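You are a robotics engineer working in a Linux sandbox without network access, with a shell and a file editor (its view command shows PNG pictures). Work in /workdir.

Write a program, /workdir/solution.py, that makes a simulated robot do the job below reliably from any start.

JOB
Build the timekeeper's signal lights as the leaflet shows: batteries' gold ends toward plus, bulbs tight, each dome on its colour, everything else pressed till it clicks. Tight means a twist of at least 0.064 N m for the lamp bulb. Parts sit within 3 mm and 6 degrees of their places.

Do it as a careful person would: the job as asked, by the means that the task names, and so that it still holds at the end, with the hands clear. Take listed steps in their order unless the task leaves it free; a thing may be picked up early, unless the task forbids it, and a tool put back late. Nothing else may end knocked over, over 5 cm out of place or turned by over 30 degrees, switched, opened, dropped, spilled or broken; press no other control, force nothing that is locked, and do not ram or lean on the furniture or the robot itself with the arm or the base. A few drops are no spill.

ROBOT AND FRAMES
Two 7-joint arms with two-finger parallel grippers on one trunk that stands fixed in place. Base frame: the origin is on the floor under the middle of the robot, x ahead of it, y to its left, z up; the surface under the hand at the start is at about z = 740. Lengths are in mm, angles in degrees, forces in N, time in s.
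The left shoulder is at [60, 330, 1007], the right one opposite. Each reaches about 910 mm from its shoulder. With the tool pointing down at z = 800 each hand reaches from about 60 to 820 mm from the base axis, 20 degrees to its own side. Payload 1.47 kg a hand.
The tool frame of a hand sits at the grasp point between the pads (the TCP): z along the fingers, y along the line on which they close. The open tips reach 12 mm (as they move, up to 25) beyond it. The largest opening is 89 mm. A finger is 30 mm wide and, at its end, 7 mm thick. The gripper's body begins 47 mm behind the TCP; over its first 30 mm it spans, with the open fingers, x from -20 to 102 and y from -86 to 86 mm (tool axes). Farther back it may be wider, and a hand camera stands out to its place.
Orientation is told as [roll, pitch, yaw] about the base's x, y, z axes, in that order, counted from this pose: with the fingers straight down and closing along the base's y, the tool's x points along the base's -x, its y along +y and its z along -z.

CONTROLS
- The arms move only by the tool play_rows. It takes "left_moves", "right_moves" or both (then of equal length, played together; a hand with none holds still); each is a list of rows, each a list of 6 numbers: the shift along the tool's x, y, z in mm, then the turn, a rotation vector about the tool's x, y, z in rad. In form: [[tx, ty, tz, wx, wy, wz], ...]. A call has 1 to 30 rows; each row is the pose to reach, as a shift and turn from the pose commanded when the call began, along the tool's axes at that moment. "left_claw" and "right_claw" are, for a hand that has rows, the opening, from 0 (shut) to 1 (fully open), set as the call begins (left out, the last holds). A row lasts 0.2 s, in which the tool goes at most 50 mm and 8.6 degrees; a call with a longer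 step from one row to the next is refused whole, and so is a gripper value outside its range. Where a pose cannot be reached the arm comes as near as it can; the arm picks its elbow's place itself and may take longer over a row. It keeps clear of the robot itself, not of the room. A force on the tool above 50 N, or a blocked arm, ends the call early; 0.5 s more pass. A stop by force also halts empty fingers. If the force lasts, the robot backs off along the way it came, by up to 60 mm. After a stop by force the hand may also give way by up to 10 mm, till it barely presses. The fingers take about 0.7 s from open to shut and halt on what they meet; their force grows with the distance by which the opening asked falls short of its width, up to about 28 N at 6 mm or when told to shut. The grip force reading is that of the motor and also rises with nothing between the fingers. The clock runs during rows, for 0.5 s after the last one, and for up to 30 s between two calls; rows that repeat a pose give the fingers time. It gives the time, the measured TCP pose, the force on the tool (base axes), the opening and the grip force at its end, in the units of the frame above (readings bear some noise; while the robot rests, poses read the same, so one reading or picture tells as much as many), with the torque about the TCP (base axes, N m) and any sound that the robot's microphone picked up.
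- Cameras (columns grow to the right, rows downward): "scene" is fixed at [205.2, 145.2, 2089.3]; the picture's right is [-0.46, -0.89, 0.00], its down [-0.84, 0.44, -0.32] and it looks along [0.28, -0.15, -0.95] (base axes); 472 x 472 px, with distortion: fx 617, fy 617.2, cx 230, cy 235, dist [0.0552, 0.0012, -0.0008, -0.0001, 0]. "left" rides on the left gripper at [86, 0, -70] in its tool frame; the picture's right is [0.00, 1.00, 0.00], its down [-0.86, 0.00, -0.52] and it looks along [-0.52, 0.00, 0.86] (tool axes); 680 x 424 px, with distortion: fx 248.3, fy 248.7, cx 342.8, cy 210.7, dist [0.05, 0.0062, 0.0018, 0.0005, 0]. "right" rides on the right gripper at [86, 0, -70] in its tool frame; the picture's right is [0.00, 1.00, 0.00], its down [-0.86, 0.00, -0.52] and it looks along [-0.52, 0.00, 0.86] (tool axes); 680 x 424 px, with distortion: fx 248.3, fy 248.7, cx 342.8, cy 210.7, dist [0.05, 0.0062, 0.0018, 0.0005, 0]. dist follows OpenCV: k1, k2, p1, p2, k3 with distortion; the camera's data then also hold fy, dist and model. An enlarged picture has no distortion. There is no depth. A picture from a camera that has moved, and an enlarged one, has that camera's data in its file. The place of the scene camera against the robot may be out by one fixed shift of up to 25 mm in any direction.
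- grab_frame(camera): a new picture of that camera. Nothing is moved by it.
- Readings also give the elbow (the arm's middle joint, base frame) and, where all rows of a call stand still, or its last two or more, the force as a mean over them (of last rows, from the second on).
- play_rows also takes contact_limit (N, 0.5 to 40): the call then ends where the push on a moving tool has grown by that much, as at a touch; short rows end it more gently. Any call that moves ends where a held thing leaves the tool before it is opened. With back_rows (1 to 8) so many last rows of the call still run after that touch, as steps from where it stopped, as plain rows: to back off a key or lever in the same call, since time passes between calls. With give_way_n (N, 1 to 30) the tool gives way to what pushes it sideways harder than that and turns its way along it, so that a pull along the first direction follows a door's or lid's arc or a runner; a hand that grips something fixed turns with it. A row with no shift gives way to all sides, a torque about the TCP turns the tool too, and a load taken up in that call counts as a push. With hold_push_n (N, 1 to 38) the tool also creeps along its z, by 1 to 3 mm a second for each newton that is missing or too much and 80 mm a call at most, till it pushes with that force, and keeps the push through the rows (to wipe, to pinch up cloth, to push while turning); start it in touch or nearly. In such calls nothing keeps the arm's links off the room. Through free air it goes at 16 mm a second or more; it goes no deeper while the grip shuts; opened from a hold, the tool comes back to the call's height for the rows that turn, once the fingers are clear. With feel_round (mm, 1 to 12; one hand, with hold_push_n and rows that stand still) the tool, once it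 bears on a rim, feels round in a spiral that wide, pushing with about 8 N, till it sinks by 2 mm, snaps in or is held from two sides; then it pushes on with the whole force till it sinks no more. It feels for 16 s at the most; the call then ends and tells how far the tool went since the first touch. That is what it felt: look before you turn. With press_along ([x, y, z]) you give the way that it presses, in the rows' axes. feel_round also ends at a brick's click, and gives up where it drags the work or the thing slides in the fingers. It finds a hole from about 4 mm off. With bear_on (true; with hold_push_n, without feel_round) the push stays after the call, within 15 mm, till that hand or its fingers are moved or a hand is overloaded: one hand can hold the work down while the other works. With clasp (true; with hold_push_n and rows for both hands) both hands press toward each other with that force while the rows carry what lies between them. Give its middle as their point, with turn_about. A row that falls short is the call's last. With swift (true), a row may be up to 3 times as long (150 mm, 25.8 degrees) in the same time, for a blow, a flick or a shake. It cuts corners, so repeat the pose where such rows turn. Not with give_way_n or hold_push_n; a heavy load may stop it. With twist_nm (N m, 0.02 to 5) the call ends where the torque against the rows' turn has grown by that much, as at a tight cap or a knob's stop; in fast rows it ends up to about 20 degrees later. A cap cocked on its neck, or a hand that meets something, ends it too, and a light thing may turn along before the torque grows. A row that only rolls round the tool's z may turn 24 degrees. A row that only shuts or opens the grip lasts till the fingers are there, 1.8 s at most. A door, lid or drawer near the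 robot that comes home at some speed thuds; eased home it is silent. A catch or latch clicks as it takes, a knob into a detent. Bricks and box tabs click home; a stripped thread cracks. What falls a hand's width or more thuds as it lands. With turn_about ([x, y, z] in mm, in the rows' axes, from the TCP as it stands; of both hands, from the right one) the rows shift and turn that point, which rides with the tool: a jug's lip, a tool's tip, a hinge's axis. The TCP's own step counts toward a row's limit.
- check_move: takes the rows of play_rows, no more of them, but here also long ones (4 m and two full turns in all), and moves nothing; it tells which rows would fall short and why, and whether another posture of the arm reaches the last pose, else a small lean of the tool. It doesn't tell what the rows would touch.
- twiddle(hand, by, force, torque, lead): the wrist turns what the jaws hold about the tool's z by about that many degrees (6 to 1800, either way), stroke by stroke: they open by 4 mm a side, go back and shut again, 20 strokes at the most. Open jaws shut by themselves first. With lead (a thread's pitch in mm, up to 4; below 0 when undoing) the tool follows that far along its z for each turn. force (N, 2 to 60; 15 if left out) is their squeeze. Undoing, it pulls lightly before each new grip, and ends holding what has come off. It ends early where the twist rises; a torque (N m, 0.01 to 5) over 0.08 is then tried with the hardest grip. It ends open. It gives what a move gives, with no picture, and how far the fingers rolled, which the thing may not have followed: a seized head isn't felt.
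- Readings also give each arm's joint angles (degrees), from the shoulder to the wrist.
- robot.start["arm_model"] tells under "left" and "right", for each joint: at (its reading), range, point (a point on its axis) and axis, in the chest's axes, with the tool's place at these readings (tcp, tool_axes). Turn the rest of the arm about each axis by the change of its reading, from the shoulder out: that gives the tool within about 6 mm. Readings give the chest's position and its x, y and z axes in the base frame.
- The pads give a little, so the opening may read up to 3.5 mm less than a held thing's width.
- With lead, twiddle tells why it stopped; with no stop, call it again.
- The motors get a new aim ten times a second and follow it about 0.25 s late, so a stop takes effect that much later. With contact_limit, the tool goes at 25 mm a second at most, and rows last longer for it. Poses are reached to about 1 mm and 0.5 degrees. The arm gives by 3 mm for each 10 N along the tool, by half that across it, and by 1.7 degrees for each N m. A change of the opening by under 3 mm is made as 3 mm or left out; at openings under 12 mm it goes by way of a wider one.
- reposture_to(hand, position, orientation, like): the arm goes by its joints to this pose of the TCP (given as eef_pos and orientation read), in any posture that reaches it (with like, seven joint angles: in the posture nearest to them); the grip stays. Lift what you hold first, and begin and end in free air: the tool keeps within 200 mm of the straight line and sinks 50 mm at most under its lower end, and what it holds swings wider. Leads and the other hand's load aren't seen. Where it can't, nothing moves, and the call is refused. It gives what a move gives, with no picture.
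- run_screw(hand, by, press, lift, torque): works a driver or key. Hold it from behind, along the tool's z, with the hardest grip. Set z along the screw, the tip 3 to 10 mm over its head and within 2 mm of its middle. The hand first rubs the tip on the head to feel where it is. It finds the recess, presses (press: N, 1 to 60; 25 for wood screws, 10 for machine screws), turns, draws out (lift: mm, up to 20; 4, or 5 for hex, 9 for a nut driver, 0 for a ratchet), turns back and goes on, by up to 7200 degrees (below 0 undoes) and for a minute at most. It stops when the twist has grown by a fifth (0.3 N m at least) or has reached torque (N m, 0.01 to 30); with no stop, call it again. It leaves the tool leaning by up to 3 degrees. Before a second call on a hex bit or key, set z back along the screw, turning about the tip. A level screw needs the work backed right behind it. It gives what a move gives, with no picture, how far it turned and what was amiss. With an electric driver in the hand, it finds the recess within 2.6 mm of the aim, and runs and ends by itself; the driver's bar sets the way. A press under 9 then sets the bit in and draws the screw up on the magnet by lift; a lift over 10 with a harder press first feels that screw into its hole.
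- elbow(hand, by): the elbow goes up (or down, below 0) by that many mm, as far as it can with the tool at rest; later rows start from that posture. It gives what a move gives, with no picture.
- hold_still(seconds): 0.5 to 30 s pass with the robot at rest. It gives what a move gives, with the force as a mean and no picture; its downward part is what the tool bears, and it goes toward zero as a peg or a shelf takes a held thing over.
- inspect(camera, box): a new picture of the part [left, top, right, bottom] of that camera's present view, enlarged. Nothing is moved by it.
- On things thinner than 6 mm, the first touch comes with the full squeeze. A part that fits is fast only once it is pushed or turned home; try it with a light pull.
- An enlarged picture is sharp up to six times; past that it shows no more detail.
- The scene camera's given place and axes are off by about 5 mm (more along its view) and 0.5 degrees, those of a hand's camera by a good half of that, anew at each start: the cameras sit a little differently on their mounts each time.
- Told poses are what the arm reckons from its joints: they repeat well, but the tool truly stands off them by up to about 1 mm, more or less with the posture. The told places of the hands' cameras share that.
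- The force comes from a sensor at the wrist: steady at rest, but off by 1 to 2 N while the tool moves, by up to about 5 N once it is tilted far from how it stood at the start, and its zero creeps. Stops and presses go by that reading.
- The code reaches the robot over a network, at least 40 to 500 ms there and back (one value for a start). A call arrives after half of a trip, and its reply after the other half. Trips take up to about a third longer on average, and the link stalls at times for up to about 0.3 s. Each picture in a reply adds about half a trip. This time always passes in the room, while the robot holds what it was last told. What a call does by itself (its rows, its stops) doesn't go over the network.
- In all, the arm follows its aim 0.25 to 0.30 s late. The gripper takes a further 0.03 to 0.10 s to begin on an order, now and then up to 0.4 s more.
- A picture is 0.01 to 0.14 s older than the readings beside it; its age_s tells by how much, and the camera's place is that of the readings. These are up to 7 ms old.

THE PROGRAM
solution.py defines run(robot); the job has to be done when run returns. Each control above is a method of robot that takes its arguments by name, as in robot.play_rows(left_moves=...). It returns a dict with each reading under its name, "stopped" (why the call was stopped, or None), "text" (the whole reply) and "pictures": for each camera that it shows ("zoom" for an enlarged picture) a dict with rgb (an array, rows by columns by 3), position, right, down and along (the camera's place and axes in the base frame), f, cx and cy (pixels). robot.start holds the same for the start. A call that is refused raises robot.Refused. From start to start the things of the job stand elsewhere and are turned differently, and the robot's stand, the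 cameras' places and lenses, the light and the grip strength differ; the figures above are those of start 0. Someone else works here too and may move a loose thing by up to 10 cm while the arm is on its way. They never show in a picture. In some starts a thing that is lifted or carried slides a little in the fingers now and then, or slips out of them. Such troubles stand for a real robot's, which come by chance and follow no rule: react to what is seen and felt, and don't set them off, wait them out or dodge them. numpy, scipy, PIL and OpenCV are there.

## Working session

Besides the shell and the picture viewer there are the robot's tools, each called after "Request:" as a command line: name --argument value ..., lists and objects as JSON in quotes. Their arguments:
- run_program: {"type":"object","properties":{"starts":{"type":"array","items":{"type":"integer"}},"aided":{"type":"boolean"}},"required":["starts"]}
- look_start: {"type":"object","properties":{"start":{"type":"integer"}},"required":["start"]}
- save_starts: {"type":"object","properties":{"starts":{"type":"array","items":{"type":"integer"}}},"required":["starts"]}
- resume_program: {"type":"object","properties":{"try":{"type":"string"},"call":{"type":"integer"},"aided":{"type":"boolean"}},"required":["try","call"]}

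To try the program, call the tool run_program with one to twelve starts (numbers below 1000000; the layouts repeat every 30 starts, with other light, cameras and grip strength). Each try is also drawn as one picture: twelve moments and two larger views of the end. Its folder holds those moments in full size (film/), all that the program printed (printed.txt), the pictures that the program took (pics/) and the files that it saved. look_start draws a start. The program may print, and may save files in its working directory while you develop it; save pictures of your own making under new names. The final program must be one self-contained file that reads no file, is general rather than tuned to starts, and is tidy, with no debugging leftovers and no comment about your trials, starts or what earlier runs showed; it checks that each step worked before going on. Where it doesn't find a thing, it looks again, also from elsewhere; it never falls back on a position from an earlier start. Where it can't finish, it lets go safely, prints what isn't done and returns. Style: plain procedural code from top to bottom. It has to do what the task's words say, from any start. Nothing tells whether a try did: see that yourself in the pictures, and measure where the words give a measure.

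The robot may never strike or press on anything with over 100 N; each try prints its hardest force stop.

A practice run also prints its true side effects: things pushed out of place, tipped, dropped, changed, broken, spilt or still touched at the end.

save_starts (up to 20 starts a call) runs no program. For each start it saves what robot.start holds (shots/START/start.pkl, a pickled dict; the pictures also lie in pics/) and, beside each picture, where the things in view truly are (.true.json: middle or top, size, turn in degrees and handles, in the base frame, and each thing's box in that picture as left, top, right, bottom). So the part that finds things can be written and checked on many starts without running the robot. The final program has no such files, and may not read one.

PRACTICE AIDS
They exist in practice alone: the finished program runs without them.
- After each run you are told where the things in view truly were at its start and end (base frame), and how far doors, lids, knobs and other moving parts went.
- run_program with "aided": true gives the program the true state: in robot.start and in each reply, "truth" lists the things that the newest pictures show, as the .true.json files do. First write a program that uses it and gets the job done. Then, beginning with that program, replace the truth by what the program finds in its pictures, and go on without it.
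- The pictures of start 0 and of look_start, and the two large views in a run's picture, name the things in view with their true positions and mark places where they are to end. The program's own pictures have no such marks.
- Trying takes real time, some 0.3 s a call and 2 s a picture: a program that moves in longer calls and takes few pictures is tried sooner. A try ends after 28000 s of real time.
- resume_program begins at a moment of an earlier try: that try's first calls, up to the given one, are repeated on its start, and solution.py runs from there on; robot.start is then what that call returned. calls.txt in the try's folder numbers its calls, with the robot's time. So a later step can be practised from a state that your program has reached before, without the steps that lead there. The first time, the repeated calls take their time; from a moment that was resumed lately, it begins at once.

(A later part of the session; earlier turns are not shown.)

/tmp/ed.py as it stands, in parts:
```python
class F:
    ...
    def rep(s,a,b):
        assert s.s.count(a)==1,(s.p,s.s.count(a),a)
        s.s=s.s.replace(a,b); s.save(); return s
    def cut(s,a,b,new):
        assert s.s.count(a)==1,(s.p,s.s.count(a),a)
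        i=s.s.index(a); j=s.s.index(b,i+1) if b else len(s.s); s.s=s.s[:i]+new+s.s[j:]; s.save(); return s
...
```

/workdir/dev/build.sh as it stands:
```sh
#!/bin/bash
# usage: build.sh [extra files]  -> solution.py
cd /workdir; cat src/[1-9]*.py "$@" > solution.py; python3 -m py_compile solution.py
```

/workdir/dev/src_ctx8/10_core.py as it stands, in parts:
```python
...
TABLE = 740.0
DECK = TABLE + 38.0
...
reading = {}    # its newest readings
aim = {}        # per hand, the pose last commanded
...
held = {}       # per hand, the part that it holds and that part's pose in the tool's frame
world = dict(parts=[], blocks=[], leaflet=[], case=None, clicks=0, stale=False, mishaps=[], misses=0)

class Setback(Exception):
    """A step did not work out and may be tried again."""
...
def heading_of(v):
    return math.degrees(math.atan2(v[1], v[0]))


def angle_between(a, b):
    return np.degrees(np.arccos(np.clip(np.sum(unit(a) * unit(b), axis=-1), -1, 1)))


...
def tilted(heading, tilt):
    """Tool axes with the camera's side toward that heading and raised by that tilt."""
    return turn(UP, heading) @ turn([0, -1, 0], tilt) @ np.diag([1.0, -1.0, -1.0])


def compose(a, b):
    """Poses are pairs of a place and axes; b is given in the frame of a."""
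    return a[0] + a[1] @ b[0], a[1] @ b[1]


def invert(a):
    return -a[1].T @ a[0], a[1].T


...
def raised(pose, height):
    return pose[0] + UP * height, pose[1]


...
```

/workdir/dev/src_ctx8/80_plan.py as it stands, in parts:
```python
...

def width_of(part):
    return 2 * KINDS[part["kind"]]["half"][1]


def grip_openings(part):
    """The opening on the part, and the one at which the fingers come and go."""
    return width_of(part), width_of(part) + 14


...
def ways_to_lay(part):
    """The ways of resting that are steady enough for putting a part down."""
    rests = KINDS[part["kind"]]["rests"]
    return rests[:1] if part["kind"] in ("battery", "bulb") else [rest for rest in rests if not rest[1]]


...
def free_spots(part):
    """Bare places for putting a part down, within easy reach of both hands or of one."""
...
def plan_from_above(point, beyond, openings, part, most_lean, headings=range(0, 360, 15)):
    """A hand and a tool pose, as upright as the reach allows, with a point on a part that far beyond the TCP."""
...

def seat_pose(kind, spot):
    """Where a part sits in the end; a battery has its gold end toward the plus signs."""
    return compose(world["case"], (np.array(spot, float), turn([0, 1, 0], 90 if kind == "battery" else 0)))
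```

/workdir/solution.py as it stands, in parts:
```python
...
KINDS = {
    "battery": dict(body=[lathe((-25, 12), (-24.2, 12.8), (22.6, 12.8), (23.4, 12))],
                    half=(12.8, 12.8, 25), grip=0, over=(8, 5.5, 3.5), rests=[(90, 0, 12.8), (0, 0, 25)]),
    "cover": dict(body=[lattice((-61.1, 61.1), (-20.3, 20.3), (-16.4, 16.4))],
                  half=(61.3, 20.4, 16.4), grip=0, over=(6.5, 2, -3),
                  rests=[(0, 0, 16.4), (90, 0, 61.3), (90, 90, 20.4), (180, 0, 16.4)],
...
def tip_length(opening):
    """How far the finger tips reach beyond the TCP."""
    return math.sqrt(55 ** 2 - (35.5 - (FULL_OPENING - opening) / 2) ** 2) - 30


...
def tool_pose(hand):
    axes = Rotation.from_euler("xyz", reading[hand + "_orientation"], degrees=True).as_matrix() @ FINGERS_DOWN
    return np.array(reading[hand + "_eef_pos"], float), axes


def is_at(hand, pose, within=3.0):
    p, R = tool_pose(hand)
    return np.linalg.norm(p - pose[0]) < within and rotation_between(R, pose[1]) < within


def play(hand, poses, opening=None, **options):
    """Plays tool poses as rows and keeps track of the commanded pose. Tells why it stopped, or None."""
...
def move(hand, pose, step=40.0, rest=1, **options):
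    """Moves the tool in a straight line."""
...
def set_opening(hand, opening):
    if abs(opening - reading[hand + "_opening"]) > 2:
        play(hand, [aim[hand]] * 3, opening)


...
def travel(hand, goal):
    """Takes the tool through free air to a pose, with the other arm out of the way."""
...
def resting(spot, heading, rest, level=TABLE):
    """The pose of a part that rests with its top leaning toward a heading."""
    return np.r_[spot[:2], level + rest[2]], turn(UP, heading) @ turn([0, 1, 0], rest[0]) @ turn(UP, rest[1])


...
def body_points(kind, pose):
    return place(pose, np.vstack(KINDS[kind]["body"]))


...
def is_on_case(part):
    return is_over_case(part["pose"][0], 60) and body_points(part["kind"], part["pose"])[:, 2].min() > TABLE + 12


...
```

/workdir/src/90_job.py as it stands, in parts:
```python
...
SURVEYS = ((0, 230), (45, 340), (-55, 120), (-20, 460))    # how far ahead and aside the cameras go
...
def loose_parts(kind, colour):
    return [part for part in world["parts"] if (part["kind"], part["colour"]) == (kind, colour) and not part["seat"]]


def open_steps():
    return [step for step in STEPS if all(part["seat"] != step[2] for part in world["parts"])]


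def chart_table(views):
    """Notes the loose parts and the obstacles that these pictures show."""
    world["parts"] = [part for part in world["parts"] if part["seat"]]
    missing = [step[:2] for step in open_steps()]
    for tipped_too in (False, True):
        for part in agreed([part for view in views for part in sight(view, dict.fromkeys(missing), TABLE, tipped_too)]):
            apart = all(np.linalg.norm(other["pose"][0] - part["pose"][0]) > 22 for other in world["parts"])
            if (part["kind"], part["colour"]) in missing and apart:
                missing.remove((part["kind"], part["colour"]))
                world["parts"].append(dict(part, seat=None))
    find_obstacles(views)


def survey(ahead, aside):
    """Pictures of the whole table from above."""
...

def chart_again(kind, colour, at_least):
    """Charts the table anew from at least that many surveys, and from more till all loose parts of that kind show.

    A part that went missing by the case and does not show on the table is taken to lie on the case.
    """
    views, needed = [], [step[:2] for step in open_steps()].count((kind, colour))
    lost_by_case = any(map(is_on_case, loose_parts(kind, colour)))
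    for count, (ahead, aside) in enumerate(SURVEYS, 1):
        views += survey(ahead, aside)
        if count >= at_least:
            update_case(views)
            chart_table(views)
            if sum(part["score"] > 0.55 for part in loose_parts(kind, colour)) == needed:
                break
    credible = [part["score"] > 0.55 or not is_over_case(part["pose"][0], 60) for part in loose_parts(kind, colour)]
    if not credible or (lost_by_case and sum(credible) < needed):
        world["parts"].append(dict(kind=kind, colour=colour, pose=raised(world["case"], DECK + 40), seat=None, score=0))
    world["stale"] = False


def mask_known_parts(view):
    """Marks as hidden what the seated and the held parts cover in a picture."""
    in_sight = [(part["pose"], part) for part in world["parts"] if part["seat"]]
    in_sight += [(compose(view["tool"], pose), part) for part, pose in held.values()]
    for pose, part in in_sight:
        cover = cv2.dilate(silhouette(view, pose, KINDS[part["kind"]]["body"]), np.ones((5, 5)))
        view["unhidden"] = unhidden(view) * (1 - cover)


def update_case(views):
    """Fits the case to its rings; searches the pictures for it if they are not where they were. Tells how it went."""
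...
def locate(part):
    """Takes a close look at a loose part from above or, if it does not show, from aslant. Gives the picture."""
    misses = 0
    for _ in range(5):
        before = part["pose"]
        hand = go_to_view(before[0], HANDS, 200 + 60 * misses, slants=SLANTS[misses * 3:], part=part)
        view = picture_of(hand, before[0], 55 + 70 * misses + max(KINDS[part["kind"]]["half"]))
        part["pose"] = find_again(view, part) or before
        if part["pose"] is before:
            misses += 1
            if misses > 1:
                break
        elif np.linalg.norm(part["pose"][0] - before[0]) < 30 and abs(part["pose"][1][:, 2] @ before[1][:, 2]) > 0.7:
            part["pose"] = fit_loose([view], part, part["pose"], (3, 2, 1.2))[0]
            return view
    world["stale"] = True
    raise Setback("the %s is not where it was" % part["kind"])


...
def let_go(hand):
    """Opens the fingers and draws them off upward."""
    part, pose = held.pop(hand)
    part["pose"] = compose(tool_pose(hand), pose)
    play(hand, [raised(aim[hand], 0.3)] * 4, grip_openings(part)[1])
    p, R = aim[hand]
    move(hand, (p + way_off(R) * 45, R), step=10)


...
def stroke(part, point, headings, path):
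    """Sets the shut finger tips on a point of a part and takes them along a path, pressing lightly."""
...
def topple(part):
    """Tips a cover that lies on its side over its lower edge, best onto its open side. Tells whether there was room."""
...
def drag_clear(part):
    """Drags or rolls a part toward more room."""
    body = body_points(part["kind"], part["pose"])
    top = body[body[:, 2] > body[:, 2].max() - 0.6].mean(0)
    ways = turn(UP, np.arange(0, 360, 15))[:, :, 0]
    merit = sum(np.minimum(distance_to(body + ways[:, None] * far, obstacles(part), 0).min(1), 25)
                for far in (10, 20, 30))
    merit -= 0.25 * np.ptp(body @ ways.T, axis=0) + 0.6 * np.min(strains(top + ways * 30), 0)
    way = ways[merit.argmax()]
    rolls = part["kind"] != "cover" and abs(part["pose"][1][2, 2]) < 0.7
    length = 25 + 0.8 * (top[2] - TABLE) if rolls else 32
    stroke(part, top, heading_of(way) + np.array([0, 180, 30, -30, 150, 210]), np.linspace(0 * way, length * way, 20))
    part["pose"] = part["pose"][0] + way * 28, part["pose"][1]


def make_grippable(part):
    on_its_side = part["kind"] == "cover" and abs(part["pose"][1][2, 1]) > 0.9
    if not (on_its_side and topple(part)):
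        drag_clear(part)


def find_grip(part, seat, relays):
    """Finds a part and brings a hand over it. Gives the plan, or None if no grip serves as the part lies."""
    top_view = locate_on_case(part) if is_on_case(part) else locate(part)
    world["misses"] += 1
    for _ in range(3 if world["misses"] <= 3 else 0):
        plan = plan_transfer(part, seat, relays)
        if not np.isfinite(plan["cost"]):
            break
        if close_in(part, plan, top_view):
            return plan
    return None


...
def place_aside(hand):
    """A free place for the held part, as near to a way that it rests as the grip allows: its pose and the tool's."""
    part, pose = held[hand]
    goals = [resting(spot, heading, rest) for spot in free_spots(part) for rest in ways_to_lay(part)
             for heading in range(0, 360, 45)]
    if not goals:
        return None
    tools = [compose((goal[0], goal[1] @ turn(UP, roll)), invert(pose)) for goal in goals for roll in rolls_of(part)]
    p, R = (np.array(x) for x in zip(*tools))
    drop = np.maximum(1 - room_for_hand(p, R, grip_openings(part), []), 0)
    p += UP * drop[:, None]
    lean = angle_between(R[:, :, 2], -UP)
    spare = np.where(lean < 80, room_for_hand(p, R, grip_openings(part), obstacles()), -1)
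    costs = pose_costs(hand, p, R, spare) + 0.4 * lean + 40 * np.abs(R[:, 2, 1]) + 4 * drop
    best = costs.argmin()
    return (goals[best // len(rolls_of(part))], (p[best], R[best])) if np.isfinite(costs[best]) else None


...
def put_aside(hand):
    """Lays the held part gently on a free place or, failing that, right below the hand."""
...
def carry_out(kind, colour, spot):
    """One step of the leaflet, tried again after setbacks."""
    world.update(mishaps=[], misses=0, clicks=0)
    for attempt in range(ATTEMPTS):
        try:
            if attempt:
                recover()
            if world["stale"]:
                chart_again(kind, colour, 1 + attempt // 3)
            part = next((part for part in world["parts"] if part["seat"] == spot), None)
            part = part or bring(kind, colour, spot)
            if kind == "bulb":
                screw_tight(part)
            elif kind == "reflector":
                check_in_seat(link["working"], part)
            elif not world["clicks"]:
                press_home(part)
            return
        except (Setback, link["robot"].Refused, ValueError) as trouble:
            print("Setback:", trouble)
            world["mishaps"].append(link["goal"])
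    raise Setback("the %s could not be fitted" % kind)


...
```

```bash
cd /workdir; python3 - <<'EOF'
exec(open('/workdir/dev/ed.py').read())
f=F('src/80_plan.py')
f.rep('''def width_of(part):
    return 2 * KINDS[part["kind"]]["half"][1]
''','''def width_of(part):
    return part.get("pinched") or 2 * KINDS[part["kind"]]["half"][1]
''')
f.rep('''def seat_pose(''','''def pinches(part):
    """Ways to pinch a part however it lies, across or along it: a place for the tips, their heading and a width."""
    body, is_cover = body_points(part["kind"], part["pose"]), part["kind"] == "cover"
    length = part["pose"][1][:, 0 if is_cover else 2]
    for over, heading in itertools.product((6, 2.5), heading_of(length) + np.array([0, 90])):
        across = tilted(heading, 0)[:, 1]
        reach = body @ across
        ends = np.array([body[reach < reach.min() + 1].mean(0), body[reach > reach.max() - 1].mean(0)])
        if np.ptp(reach) < 72 and angle_between(ends[1] - ends[0], across) < 30:
            for shift in (0, -15, 15, -30, 30) if is_cover else (0,):
                yield np.r_[ends.mean(0)[:2], ends[:, 2].min() - over] + length * shift, heading, np.ptp(reach)


def seat_pose(''')
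f=F('src/90_job.py')
f.rep('''    play(hand, [raised(aim[hand], 0.3)] * 4, grip_openings(part)[1])
''','''    play(hand, [raised(aim[hand], 0.3)] * 4, grip_openings(part)[1])
    part["pinched"] = None
''')
f.rep('''    length = 25 + 0.8 * (top[2] - TABLE) if rolls else 32
    stroke(part, top, heading_of(way) + np.array([0, 180, 30, -30, 150, 210]), np.linspace(0 * way, length * way, 20))
''','''    length = 25 + 0.8 * np.ptp(body[:, 2]) if rolls else 32
    stroke(part, top, heading_of(way) + np.array([0, 180, 30, -30, 150, 210]), np.linspace(0 * way, length * way, 30))
''')
f.cut('def make_grippable','def find_grip','''def pluck(part):
    """Pinches a part that no proper grip fits and puts it aside. Tells whether the fingers got hold of it."""
    for point, heading, width in pinches(part):
        try:
            hand, pose = plan_from_above(point, tip_length(width), (width + 9,), part, 20, (heading, heading + 180))
        except Setback:
            continue
        set_opening(hand, width + 9)
        travel(hand, raised(pose, 50))
        move(hand, pose, step=3, contact_limit=5)
        if is_at(hand, pose, 4):
            play(hand, [aim[hand]] * 4, 0)
        grip = compose(invert(tool_pose(hand)), part["pose"])
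        move(hand, raised(aim[hand], 50), step=8)
        if not 15 < reading[hand + "_opening"] < width + 5:
            set_opening(hand, 60)
            return False
        held[hand], part["pinched"] = (part, grip), reading[hand + "_opening"]
        put_aside(hand)
        return True
    return False


def make_grippable(part, first_try):
    on_its_side = part["kind"] == "cover" and abs(part["pose"][1][2, 1]) > 0.9 and not is_on_case(part)
    if not (on_its_side and topple(part)) and not (first_try and pluck(part)):
        drag_clear(part)


''')
f.rep("            make_grippable(part)\n","            make_grippable(part, relays % 2 == 0)\n")
f.rep('''    goals = [resting(spot, heading, rest) for spot in free_spots(part) for rest in ways_to_lay(part)
''','''    goals = [resting(spot, heading, rest) for spot in free_spots(part) for rest in KINDS[part["kind"]]["rests"]
''')
f.cut('def chart_again','def mask_known_parts','''def chart_again(kind, colour, attempt):
    """Charts the table anew, from more and more places till all loose parts of that kind show clearly.

    One that does not is taken to lie on the case, if it went missing there or has long been looked for.
    """
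    views, needed = [], [step[:2] for step in open_steps()].count((kind, colour))
    lost_by_case = any(map(is_on_case, loose_parts(kind, colour)))
    for count, (ahead, aside) in enumerate(SURVEYS):
        views += survey(ahead, aside)
        if count >= attempt // 3:
            update_case(views)
            chart_table(views)
            if sum(part["score"] > 0.55 for part in loose_parts(kind, colour)) == needed:
                break
    else:
        if lost_by_case or attempt % 3 == 2 or not loose_parts(kind, colour):
            somewhere = raised(world["case"], DECK + 40)
            world["parts"].append(dict(kind=kind, colour=colour, pose=somewhere, seat=None, score=0))
    world["stale"] = False


''')
f.rep("chart_again(kind, colour, 1 + attempt // 3)","chart_again(kind, colour, attempt)")
f.rep('''            apart = all(np.linalg.norm(other["pose"][0] - part["pose"][0]) > 22 for other in world["parts"])
''','''            taken = [other["pose"][0] for other in world["parts"]] + world["mirages"] * int(part["score"] < 0.55)
            apart = all(np.linalg.norm(spot - part["pose"][0]) > 22 for spot in taken)
''')
f.rep('''    world["stale"] = True
    raise Setback("the %s is not where it was" % part["kind"])
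''','''    world["mirages"].append(part["pose"][0])
    world["stale"] = True
    raise Setback("the %s is not where it was" % part["kind"])
''')
f.rep('world.update(mishaps=[], misses=0, clicks=0)','world.update(mishaps=[], mirages=[], misses=0, clicks=0)')
F('src/10_core.py').rep('mishaps=[], misses=0)','mishaps=[], mirages=[], misses=0)')
EOF
dev/build.sh; awk 'length>120' solution.py; sed -n '/^def chart_table/,/^def survey/p' src/90_job.py
```

```text
def chart_table(views):
    """Notes the loose parts and the obstacles that these pictures show."""
    world["parts"] = [part for part in world["parts"] if part["seat"]]
    missing = [step[:2] for step in open_steps()]
    for tipped_too in (False, True):
        for part in agreed([part for view in views for part in sight(view, dict.fromkeys(missing), TABLE, tipped_too)]):
            taken = [other["pose"][0] for other in world["parts"]] + world["mirages"] * int(part["score"] < 0.55)
            apart = all(np.linalg.norm(spot - part["pose"][0]) > 22 for spot in taken)
            if (part["kind"], part["colour"]) in missing and apart:
                missing.remove((part["kind"], part["colour"]))
                world["parts"].append(dict(part, seat=None))
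    find_obstacles(views)


def survey(ahead, aside):
```

```bash
cd /workdir; dev/build.sh dev/hook.py
```

```text
(no output)
```

Request:
run_program --starts '[2000,2001,2002,2003,2004,2005,2006,2007,2008,2009]' --aided false

```text
start 2000: the program ran to its end; ended at 1044 s after 505 calls; force stops 0; side effects: none; picture: runs/036_start2000/film.png
truly, at the start (base frame, mm): signal case middle [580.0, 89.0, 769.0], turned -92.0 degrees; lamp reflector middle [717.0, -52.0, 748.0], turned -69.0 degrees; lamp reflector middle [396.0, -3.0, 748.0], turned -57.0 degrees; lamp reflector middle [469.0, -180.0, 748.0], turned -104.0 degrees; thick battery middle [445.0, 99.0, 753.0], turned 137.0 degrees; thick battery middle [389.0, 309.0, 753.0], turned 49.0 degrees; battery cover middle [655.0, 396.0, 756.0], turned -163.0 degrees; lamp bulb middle [570.0, -197.0, 752.0], turned -113.0 degrees; lamp bulb middle [332.0, -93.0, 752.0], turned 114.0 degrees; lamp bulb middle [724.0, -192.0, 752.0], turned -23.0 degrees; green dome middle [665.0, 295.0, 767.0], turned 176.0 degrees; amber dome middle [725.0, 46.0, 767.0], turned 137.0 degrees; red dome middle [626.0, 483.0, 767.0], turned 5.0 degrees; button cap middle [360.0, 163.0, 750.0], turned 112.0 degrees; bulb holder middle [583.0, -107.0, 750.0], turned -90.0 degrees; battery rest middle [548.0, 278.0, 745.0], turned -90.0 degrees
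truly, at the end (base frame, mm): signal case middle [579.0, 89.0, 769.0], turned -92.0 degrees; lamp reflector middle [612.0, 6.0, 786.0], turned -54.0 degrees; lamp reflector middle [613.0, 87.0, 786.0], turned -27.0 degrees; lamp reflector middle [616.0, 169.0, 786.0], turned 103.0 degrees; thick battery middle [538.0, 167.0, 793.0], turned -91.0 degrees; thick battery middle [536.0, 113.0, 793.0], turned -92.0 degrees; battery cover middle [537.0, 140.0, 795.0], turned 89.0 degrees; lamp bulb middle [616.0, 170.0, 809.0], turned -118.0 degrees; lamp bulb middle [611.0, 6.0, 809.0], turned 176.0 degrees; lamp bulb middle [613.0, 88.0, 809.0], turned -131.0 degrees; green dome middle [616.0, 170.0, 812.0], turned 37.0 degrees; amber dome middle [613.0, 88.0, 812.0], turned -117.0 degrees; red dome middle [611.0, 6.0, 812.0], turned -108.0 degrees; button cap middle [533.0, 15.0, 792.0], turned 75.0 degrees; blue club t-shirt middle [438.0, 784.0, 781.0], its own corners (two of the hem, then the upper outer ends) [[302.0, 828.0, 742.0], [438.0, 802.0, 741.0], [352.0, 707.0, 743.0], [368.0, 863.0, 741.0]], the middle of its top edge [578.0, 775.0, 749.0], 13% lying open
[12/505] end clock 1044 real 1284

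start 2001: the program ran to its end; ended at 1140 s after 524 calls; force stops 0; side effects: none; picture: runs/036_start2001/film.png
truly, at the start (base frame, mm): signal case middle [670.0, 121.0, 769.0], turned -88.0 degrees; lamp reflector middle [598.0, -256.0, 748.0], turned -83.0 degrees; lamp reflector middle [852.0, -126.0, 748.0], turned -35.0 degrees; lamp reflector middle [544.0, -15.0, 748.0], turned -73.0 degrees; thick battery middle [674.0, 449.0, 753.0], turned 111.0 degrees; thick battery middle [821.0, 128.0, 753.0], turned -55.0 degrees; battery cover middle [790.0, 320.0, 756.0], turned -159.0 degrees; lamp bulb middle [540.0, 173.0, 752.0], turned -104.0 degrees; lamp bulb middle [472.0, 118.0, 752.0], turned 118.0 degrees; lamp bulb middle [485.0, -80.0, 752.0], turned -3.0 degrees; green dome middle [763.0, 438.0, 767.0], turned 161.0 degrees; amber dome middle [415.0, 7.0, 767.0], turned -62.0 degrees; red dome middle [454.0, 279.0, 767.0], turned 80.0 degrees; button cap middle [552.0, 342.0, 750.0], turned 15.0 degrees; battery rest middle [648.0, 328.0, 745.0], turned -90.0 degrees; bulb holder middle [683.0, -57.0, 750.0], turned -90.0 degrees
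truly, at the end (base frame, mm): signal case middle [669.0, 121.0, 769.0], turned -88.0 degrees; lamp reflector middle [703.0, 122.0, 786.0], turned -64.0 degrees; lamp reflector middle [705.0, 39.0, 786.0], turned 178.0 degrees; lamp reflector middle [701.0, 203.0, 786.0], turned -132.0 degrees; thick battery middle [623.0, 197.0, 793.0], turned -88.0 degrees; thick battery middle [624.0, 142.0, 793.0], turned -88.0 degrees; battery cover middle [624.0, 170.0, 795.0], turned -88.0 degrees; lamp bulb middle [705.0, 40.0, 809.0], turned 106.0 degrees; lamp bulb middle [701.0, 204.0, 809.0], turned 174.0 degrees; lamp bulb middle [703.0, 122.0, 809.0], turned 177.0 degrees; green dome middle [701.0, 204.0, 812.0], turned 84.0 degrees; amber dome middle [703.0, 122.0, 812.0], turned -119.0 degrees; red dome middle [705.0, 40.0, 812.0], turned -135.0 degrees; button cap middle [627.0, 45.0, 792.0], turned -31.0 degrees
[12/523] end clock 1140 real 1283

start 2002: the program ran to its end; ended at 1051 s after 506 calls; force stops 0; side effects: none; picture: runs/036_start2002/film.png
truly, at the start (base frame, mm): signal case middle [573.0, -67.0, 769.0], turned -90.0 degrees; lamp reflector middle [416.0, -311.0, 748.0], turned 14.0 degrees; lamp reflector middle [571.0, -385.0, 748.0], turned -58.0 degrees; lamp reflector middle [443.0, -224.0, 748.0], turned 12.0 degrees; thick battery middle [530.0, 143.0, 758.0], turned -83.0 degrees; thick battery middle [689.0, -32.0, 753.0], turned -105.0 degrees; battery cover middle [728.0, 297.0, 756.0], turned 11.0 degrees; lamp bulb middle [720.0, -109.0, 752.0], turned 173.0 degrees; lamp bulb middle [770.0, -306.0, 752.0], turned 46.0 degrees; lamp bulb middle [347.0, -250.0, 752.0], turned -93.0 degrees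; green dome middle [435.0, -127.0, 767.0], turned 170.0 degrees; amber dome middle [741.0, -206.0, 767.0], turned 27.0 degrees; red dome middle [742.0, 92.0, 767.0], turned 5.0 degrees; button cap middle [663.0, 175.0, 750.0], turned -27.0 degrees; battery rest middle [498.0, 166.0, 745.0], turned -88.0 degrees; bulb holder middle [583.0, -257.0, 750.0], turned -90.0 degrees
truly, at the end (base frame, mm): signal case middle [573.0, -67.0, 769.0], turned -90.0 degrees; lamp reflector middle [607.0, -67.0, 786.0], turned 154.0 degrees; lamp reflector middle [607.0, 15.0, 786.0], turned -63.0 degrees; thick battery middle [529.0, -44.0, 793.0], turned -90.0 degrees; thick battery middle [529.0, 10.0, 793.0], turned -90.0 degrees; battery cover middle [529.0, -17.0, 795.0], turned -90.0 degrees; lamp bulb middle [607.0, -149.0, 809.0], turned -170.0 degrees; lamp bulb middle [607.0, 15.0, 809.0], turned -142.0 degrees; green dome middle [607.0, 15.0, 812.0], turned 59.0 degrees; amber dome middle [607.0, -67.0, 812.0], turned -45.0 degrees; red dome middle [607.0, -149.0, 812.0], turned -44.0 degrees; button cap middle [529.0, -142.0, 792.0], turned -174.0 degrees; blue club t-shirt middle [438.0, 634.0, 781.0], its own corners (two of the hem, then the upper outer ends) [[302.0, 678.0, 742.0], [438.0, 652.0, 741.0], [352.0, 557.0, 743.0], [368.0, 713.0, 741.0]], the middle of its top edge [578.0, 625.0, 749.0], 13% lying open
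[12/505] end clock 1051 real 1190

start 2003: the program ran to its end; ended at 1009 s after 460 calls; force stops 0; side effects: none; picture: runs/036_start2003/film.png
truly, at the start (base frame, mm): signal case middle [586.0, 70.0, 769.0], turned -87.0 degrees; lamp reflector middle [421.0, -219.0, 748.0], turned -56.0 degrees; lamp reflector middle [353.0, -79.0, 748.0], turned -165.0 degrees; lamp reflector middle [538.0, -316.0, 748.0], turned 110.0 degrees; thick battery middle [486.0, 431.0, 753.0], turned 2.0 degrees; thick battery middle [680.0, 298.0, 753.0], turned -116.0 degrees; battery cover middle [629.0, 452.0, 756.0], turned 102.0 degrees; lamp bulb middle [507.0, -185.0, 752.0], turned -77.0 degrees; lamp bulb middle [407.0, 122.0, 752.0], turned 52.0 degrees; lamp bulb middle [709.0, -219.0, 752.0], turned 15.0 degrees; green dome middle [742.0, 70.0, 767.0], turned -75.0 degrees; amber dome middle [593.0, -187.0, 767.0], turned -14.0 degrees; red dome middle [744.0, 209.0, 773.0], turned -168.0 degrees; button cap middle [746.0, 327.0, 750.0], turned -41.0 degrees; bulb holder middle [583.0, -107.0, 750.0], turned -90.0 degrees; battery rest middle [548.0, 278.0, 745.0], turned -90.0 degrees
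truly, at the end (base frame, mm): signal case middle [586.0, 70.0, 769.0], turned -87.0 degrees; lamp reflector middle [620.0, 71.0, 786.0], turned -80.0 degrees; lamp reflector middle [616.0, 153.0, 786.0], turned -88.0 degrees; lamp reflector middle [625.0, -11.0, 786.0], turned 47.0 degrees; thick battery middle [538.0, 144.0, 793.0], turned -87.0 degrees; thick battery middle [541.0, 90.0, 793.0], turned -87.0 degrees; battery cover middle [539.0, 117.0, 795.0], turned -87.0 degrees; lamp bulb middle [620.0, 72.0, 809.0], turned -145.0 degrees; lamp bulb middle [615.0, 153.0, 809.0], turned -71.0 degrees; lamp bulb middle [625.0, -10.0, 809.0], turned -150.0 degrees; green dome middle [615.0, 153.0, 812.0], turned 63.0 degrees; amber dome middle [620.0, 72.0, 812.0], turned -117.0 degrees; red dome middle [625.0, -10.0, 812.0], turned 102.0 degrees; button cap middle [547.0, -8.0, 792.0], turned 114.0 degrees; blue club t-shirt middle [438.0, 784.0, 781.0], its own corners (two of the hem, then the upper outer ends) [[302.0, 828.0, 742.0], [438.0, 802.0, 741.0], [352.0, 707.0, 743.0], [368.0, 863.0, 741.0]], the middle of its top edge [578.0, 775.0, 749.0], 13% lying open
[12/458] end clock 1008 real 1147

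start 2004: the program ran to its end; ended at 980 s after 463 calls; force stops 0; side effects: none; picture: runs/036_start2004/film.png
truly, at the start (base frame, mm): signal case middle [573.0, -67.0, 769.0], turned -90.0 degrees; lamp reflector middle [728.0, -129.0, 748.0], turned -130.0 degrees; lamp reflector middle [443.0, -166.0, 748.0], turned 14.0 degrees; lamp reflector middle [528.0, -347.0, 748.0], turned -122.0 degrees; thick battery middle [306.0, 52.0, 753.0], turned -51.0 degrees; thick battery middle [428.0, -33.0, 753.0], turned -2.0 degrees; battery cover middle [684.0, 293.0, 756.0], turned -26.0 degrees; lamp bulb middle [722.0, -249.0, 752.0], turned -40.0 degrees; lamp bulb middle [390.0, -103.0, 752.0], turned 12.0 degrees; lamp bulb middle [374.0, -166.0, 752.0], turned 97.0 degrees; green dome middle [701.0, 136.0, 767.0], turned 81.0 degrees; amber dome middle [730.0, -325.0, 767.0], turned -18.0 degrees; red dome middle [730.0, -1.0, 767.0], turned 123.0 degrees; button cap middle [429.0, 174.0, 750.0], turned -7.0 degrees; bulb holder middle [583.0, -257.0, 750.0], turned -90.0 degrees; battery rest middle [548.0, 128.0, 745.0], turned -90.0 degrees
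truly, at the end (base frame, mm): signal case middle [572.0, -68.0, 769.0], turned -90.0 degrees; lamp reflector middle [606.0, 15.0, 786.0], turned 5.0 degrees; lamp reflector middle [605.0, -149.0, 786.0], turned 134.0 degrees; lamp reflector middle [606.0, -68.0, 786.0], turned 72.0 degrees; thick battery middle [528.0, -45.0, 793.0], turned -92.0 degrees; thick battery middle [528.0, 10.0, 793.0], turned -90.0 degrees; battery cover middle [528.0, -17.0, 795.0], turned -90.0 degrees; lamp bulb middle [606.0, 14.0, 809.0], turned 128.0 degrees; lamp bulb middle [606.0, -68.0, 809.0], turned -126.0 degrees; lamp bulb middle [606.0, -150.0, 809.0], turned -129.0 degrees; green dome middle [606.0, 14.0, 812.0], turned 57.0 degrees; amber dome middle [606.0, -68.0, 812.0], turned -45.0 degrees; red dome middle [606.0, -150.0, 812.0], turned -179.0 degrees; button cap middle [528.0, -142.0, 792.0], turned -131.0 degrees; blue club t-shirt middle [438.0, 634.0, 781.0], its own corners (two of the hem, then the upper outer ends) [[302.0, 678.0, 742.0], [438.0, 652.0, 741.0], [352.0, 557.0, 743.0], [368.0, 713.0, 741.0]], the middle of its top edge [578.0, 625.0, 749.0], 13% lying open
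[12/461] end clock 980 real 1179

start 2005: the program ran to its end; ended at 1030 s after 522 calls; force stops 0; side effects: none; picture: runs/036_start2005/film.png
truly, at the start (base frame, mm): signal case middle [576.0, 30.0, 769.0], turned -90.0 degrees; lamp reflector middle [336.0, -151.0, 748.0], turned 118.0 degrees; lamp reflector middle [604.0, -236.0, 748.0], turned -5.0 degrees; lamp reflector middle [727.0, -255.0, 748.0], turned -121.0 degrees; thick battery middle [743.0, 349.0, 753.0], turned 41.0 degrees; thick battery middle [405.0, 18.0, 753.0], turned 122.0 degrees; battery cover middle [609.0, 346.0, 756.0], turned 99.0 degrees; lamp bulb middle [451.0, -168.0, 752.0], turned -1.0 degrees; lamp bulb middle [410.0, -94.0, 752.0], turned 94.0 degrees; lamp bulb middle [611.0, -334.0, 752.0], turned -58.0 degrees; green dome middle [745.0, 232.0, 767.0], turned 6.0 degrees; amber dome middle [718.0, -153.0, 767.0], turned -96.0 degrees; red dome middle [715.0, 46.0, 767.0], turned -20.0 degrees; button cap middle [476.0, 298.0, 750.0], turned 97.0 degrees; bulb holder middle [583.0, -157.0, 750.0], turned -90.0 degrees; battery rest middle [548.0, 228.0, 745.0], turned -90.0 degrees
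truly, at the end (base frame, mm): signal case middle [576.0, 30.0, 769.0], turned -90.0 degrees; lamp reflector middle [611.0, -52.0, 786.0], turned -133.0 degrees; lamp reflector middle [609.0, 113.0, 786.0], turned 175.0 degrees; lamp reflector middle [609.0, 31.0, 786.0], turned 118.0 degrees; thick battery middle [532.0, 53.0, 793.0], turned -90.0 degrees; thick battery middle [532.0, 107.0, 793.0], turned -90.0 degrees; battery cover middle [532.0, 80.0, 795.0], turned -90.0 degrees; lamp bulb middle [610.0, -52.0, 809.0], turned -126.0 degrees; lamp bulb middle [610.0, 112.0, 809.0], turned 177.0 degrees; lamp bulb middle [610.0, 30.0, 809.0], turned -142.0 degrees; green dome middle [610.0, 112.0, 812.0], turned 30.0 degrees; amber dome middle [610.0, 30.0, 812.0], turned -52.0 degrees; red dome middle [610.0, -52.0, 812.0], turned -53.0 degrees; button cap middle [532.0, -45.0, 792.0], turned -19.0 degrees
[6/219] Setback: the reflector is not between the fingers
[12/519] end clock 1030 real 1226

start 2006: the program ran to its end; ended at 1364 s after 571 calls; force stops 0; side effects: none; picture: runs/036_start2006/film.png
truly, at the start (base frame, mm): signal case middle [573.0, -67.0, 769.0], turned -90.0 degrees; lamp reflector middle [547.0, -342.0, 748.0], turned -35.0 degrees; lamp reflector middle [399.0, -78.0, 748.0], turned -118.0 degrees; lamp reflector middle [403.0, -368.0, 748.0], turned -116.0 degrees; thick battery middle [507.0, 302.0, 753.0], turned 59.0 degrees; thick battery middle [419.0, 168.0, 753.0], turned 58.0 degrees; battery cover middle [657.0, 252.0, 756.0], turned 69.0 degrees; lamp bulb middle [731.0, -387.0, 752.0], turned 164.0 degrees; lamp bulb middle [722.0, -145.0, 752.0], turned -24.0 degrees; lamp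 bulb middle [632.0, -354.0, 752.0], turned 179.0 degrees; green dome middle [704.0, -75.0, 773.0], turned 175.0 degrees; amber dome middle [734.0, -249.0, 767.0], turned 46.0 degrees; red dome middle [729.0, 48.0, 767.0], turned 36.0 degrees; button cap middle [422.0, 0.0, 750.0], turned -125.0 degrees; battery rest middle [548.0, 128.0, 745.0], turned -90.0 degrees; bulb holder middle [583.0, -257.0, 750.0], turned -90.0 degrees
truly, at the end (base frame, mm): signal case middle [572.0, -67.0, 769.0], turned -90.0 degrees; lamp reflector middle [607.0, -68.0, 786.0], turned -65.0 degrees; lamp reflector middle [607.0, 14.0, 786.0], turned 15.0 degrees; thick battery middle [529.0, 10.0, 793.0], turned -90.0 degrees; thick battery middle [528.0, -44.0, 793.0], turned -90.0 degrees; battery cover middle [529.0, -17.0, 795.0], turned -91.0 degrees; lamp bulb middle [606.0, -67.0, 809.0], turned -151.0 degrees; lamp bulb middle [606.0, -149.0, 809.0], turned 109.0 degrees; lamp bulb middle [607.0, 15.0, 809.0], turned -143.0 degrees; green dome middle [607.0, 15.0, 812.0], turned -80.0 degrees; amber dome middle [606.0, -67.0, 812.0], turned -76.0 degrees; red dome middle [606.0, -149.0, 812.0], turned -143.0 degrees; button cap middle [528.0, -142.0, 792.0], turned -130.0 degrees; blue club t-shirt middle [438.0, 634.0, 781.0], its own corners (two of the hem, then the upper outer ends) [[302.0, 678.0, 742.0], [438.0, 652.0, 741.0], [352.0, 557.0, 743.0], [368.0, 713.0, 741.0]], the middle of its top edge [578.0, 625.0, 749.0], 13% lying open
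[0/44] Setback: the battery has slipped out
[6/246] Setback: the fingers did not close on the reflector
[12/567] end clock 1363 real 1506

start 2007: the program ran to its end; ended at 1074 s after 546 calls; force stops 0; side effects: none; picture: runs/036_start2007/film.png
truly, at the start (base frame, mm): signal case middle [573.0, 33.0, 769.0], turned -90.0 degrees; lamp reflector middle [507.0, -258.0, 748.0], turned 144.0 degrees; lamp reflector middle [788.0, -247.0, 748.0], turned 58.0 degrees; lamp reflector middle [636.0, -269.0, 748.0], turned 129.0 degrees; thick battery middle [554.0, 332.0, 753.0], turned -102.0 degrees; thick battery middle [703.0, 117.0, 753.0], turned -139.0 degrees; battery cover middle [754.0, 337.0, 756.0], turned -133.0 degrees; lamp bulb middle [618.0, -348.0, 752.0], turned 152.0 degrees; lamp bulb middle [417.0, -229.0, 752.0], turned 26.0 degrees; lamp bulb middle [719.0, -9.0, 752.0], turned 132.0 degrees; green dome middle [411.0, 43.0, 767.0], turned -64.0 degrees; amber dome middle [424.0, -128.0, 767.0], turned -115.0 degrees; red dome middle [726.0, -152.0, 767.0], turned -81.0 degrees; button cap middle [357.0, 185.0, 750.0], turned -67.0 degrees; battery rest middle [548.0, 228.0, 745.0], turned -90.0 degrees; bulb holder middle [583.0, -157.0, 750.0], turned -90.0 degrees
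truly, at the end (base frame, mm): signal case middle [573.0, 33.0, 769.0], turned -90.0 degrees; lamp reflector middle [607.0, 32.0, 786.0], turned 129.0 degrees; lamp reflector middle [607.0, -49.0, 786.0], turned 74.0 degrees; lamp reflector middle [607.0, 115.0, 786.0], turned -96.0 degrees; thick battery middle [529.0, 55.0, 793.0], turned -90.0 degrees; thick battery middle [529.0, 110.0, 793.0], turned -89.0 degrees; battery cover middle [529.0, 83.0, 795.0], turned 90.0 degrees; lamp bulb middle [607.0, 115.0, 809.0], turned -128.0 degrees; lamp bulb middle [607.0, 33.0, 809.0], turned -113.0 degrees; lamp bulb middle [607.0, -49.0, 809.0], turned -83.0 degrees; green dome middle [607.0, 115.0, 812.0], turned -112.0 degrees; amber dome middle [607.0, 33.0, 812.0], turned -105.0 degrees; red dome middle [607.0, -49.0, 812.0], turned -135.0 degrees; button cap middle [529.0, -42.0, 792.0], turned -72.0 degrees; blue club t-shirt middle [438.0, 734.0, 781.0], its own corners (two of the hem, then the upper outer ends) [[302.0, 778.0, 742.0], [438.0, 752.0, 741.0], [352.0, 657.0, 743.0], [368.0, 813.0, 741.0]], the middle of its top edge [578.0, 725.0, 749.0], 13% lying open
[10/396] Setback: the dome does not show clearly in the hand
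[10/418]   [418] travel ['heard: thud']
[10/419] Setback: the arm stopped on its way: stopped (left hand): the held thing left the tool; the commanded pose is now the measured one
[12/546] end clock 1074 real 1281

start 2008: the program ran to its end; ended at 936 s after 490 calls; force stops 0; side effects: none; picture: runs/036_start2008/film.png
truly, at the start (base frame, mm): signal case middle [523.0, 64.0, 769.0], turned -8.0 degrees; lamp reflector middle [417.0, -158.0, 748.0], turned 12.0 degrees; lamp reflector middle [524.0, -81.0, 748.0], turned -60.0 degrees; lamp reflector middle [668.0, -321.0, 748.0], turned -20.0 degrees; thick battery middle [505.0, 228.0, 756.0], turned -169.0 degrees; thick battery middle [395.0, 344.0, 753.0], turned -38.0 degrees; battery cover middle [516.0, 430.0, 756.0], turned -18.0 degrees; lamp bulb middle [727.0, -74.0, 752.0], turned 151.0 degrees; lamp bulb middle [539.0, -373.0, 752.0], turned 94.0 degrees; lamp bulb middle [629.0, -240.0, 752.0], turned -177.0 degrees; green dome middle [721.0, 21.0, 767.0], turned -31.0 degrees; amber dome middle [757.0, -213.0, 767.0], turned -37.0 degrees; red dome middle [729.0, 145.0, 767.0], turned 60.0 degrees; button cap middle [728.0, 313.0, 750.0], turned -82.0 degrees; battery rest middle [579.0, 216.0, 745.0], turned -90.0 degrees; bulb holder middle [583.0, -157.0, 750.0], turned -90.0 degrees
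truly, at the end (base frame, mm): signal case middle [523.0, 64.0, 769.0], turned -8.0 degrees; lamp reflector middle [447.0, 110.0, 786.0], turned 81.0 degrees; lamp reflector middle [610.0, 86.0, 786.0], turned -126.0 degrees; lamp reflector middle [528.0, 97.0, 786.0], turned 136.0 degrees; thick battery middle [495.0, 23.0, 793.0], turned -8.0 degrees; thick battery middle [441.0, 31.0, 793.0], turned -8.0 degrees; battery cover middle [468.0, 27.0, 795.0], turned -9.0 degrees; lamp bulb middle [609.0, 86.0, 809.0], turned -48.0 degrees; lamp bulb middle [528.0, 97.0, 809.0], turned -44.0 degrees; green dome middle [447.0, 109.0, 812.0], turned 82.0 degrees; amber dome middle [528.0, 97.0, 812.0], turned -38.0 degrees; red dome middle [609.0, 86.0, 812.0], turned 52.0 degrees; button cap middle [591.0, 9.0, 792.0], turned -74.0 degrees; blue club t-shirt middle [438.0, 734.0, 781.0], its own corners (two of the hem, then the upper outer ends) [[302.0, 778.0, 742.0], [438.0, 752.0, 741.0], [352.0, 657.0, 743.0], [368.0, 813.0, 741.0]], the middle of its top edge [578.0, 725.0, 749.0], 13% lying open
[12/490] end clock 936 real 1084

start 2009: the program ran to its end; ended at 1136 s after 565 calls; force stops 0; side effects: none; picture: runs/036_start2009/film.png
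truly, at the start (base frame, mm): signal case middle [580.0, 49.0, 769.0], turned 1.0 degrees; lamp reflector middle [806.0, -25.0, 748.0], turned -167.0 degrees; lamp reflector middle [578.0, -233.0, 748.0], turned 164.0 degrees; lamp reflector middle [667.0, -179.0, 748.0], turned -173.0 degrees; thick battery middle [607.0, 346.0, 753.0], turned -10.0 degrees; thick battery middle [488.0, 265.0, 753.0], turned -36.0 degrees; battery cover middle [578.0, 181.0, 756.0], turned -9.0 degrees; lamp bulb middle [733.0, -257.0, 752.0], turned -161.0 degrees; lamp bulb middle [476.0, -200.0, 752.0], turned 107.0 degrees; lamp bulb middle [482.0, -103.0, 752.0], turned 7.0 degrees; green dome middle [764.0, 290.0, 767.0], turned 159.0 degrees; amber dome middle [829.0, -193.0, 767.0], turned -166.0 degrees; red dome middle [774.0, 145.0, 767.0], turned -108.0 degrees; button cap middle [693.0, 403.0, 750.0], turned 29.0 degrees; battery rest middle [598.0, 278.0, 745.0], turned -90.0 degrees; bulb holder middle [633.0, -107.0, 750.0], turned -90.0 degrees
truly, at the end (base frame, mm): signal case middle [580.0, 50.0, 769.0], turned 1.0 degrees; lamp reflector middle [661.0, 86.0, 786.0], turned 118.0 degrees; lamp reflector middle [497.0, 82.0, 786.0], turned 109.0 degrees; lamp reflector middle [579.0, 84.0, 786.0], turned 56.0 degrees; thick battery middle [558.0, 5.0, 793.0], turned 1.0 degrees; thick battery middle [503.0, 4.0, 793.0], turned 1.0 degrees; battery cover middle [531.0, 5.0, 795.0], turned 1.0 degrees; lamp bulb middle [661.0, 85.0, 809.0], turned 159.0 degrees; lamp bulb middle [497.0, 82.0, 809.0], turned -122.0 degrees; lamp bulb middle [579.0, 84.0, 809.0], turned 53.0 degrees; green dome middle [497.0, 82.0, 812.0], turned -80.0 degrees; amber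 dome middle [579.0, 84.0, 812.0], turned -36.0 degrees; red dome middle [661.0, 85.0, 812.0], turned 92.0 degrees; button cap middle [656.0, 7.0, 792.0], turned -106.0 degrees; blue club t-shirt middle [488.0, 784.0, 781.0], its own corners (two of the hem, then the upper outer ends) [[352.0, 828.0, 742.0], [488.0, 803.0, 741.0], [402.0, 707.0, 743.0], [418.0, 863.0, 741.0]], the middle of its top edge [628.0, 775.0, 749.0], 13% lying open
[12/565] end clock 1136 real 1346
```

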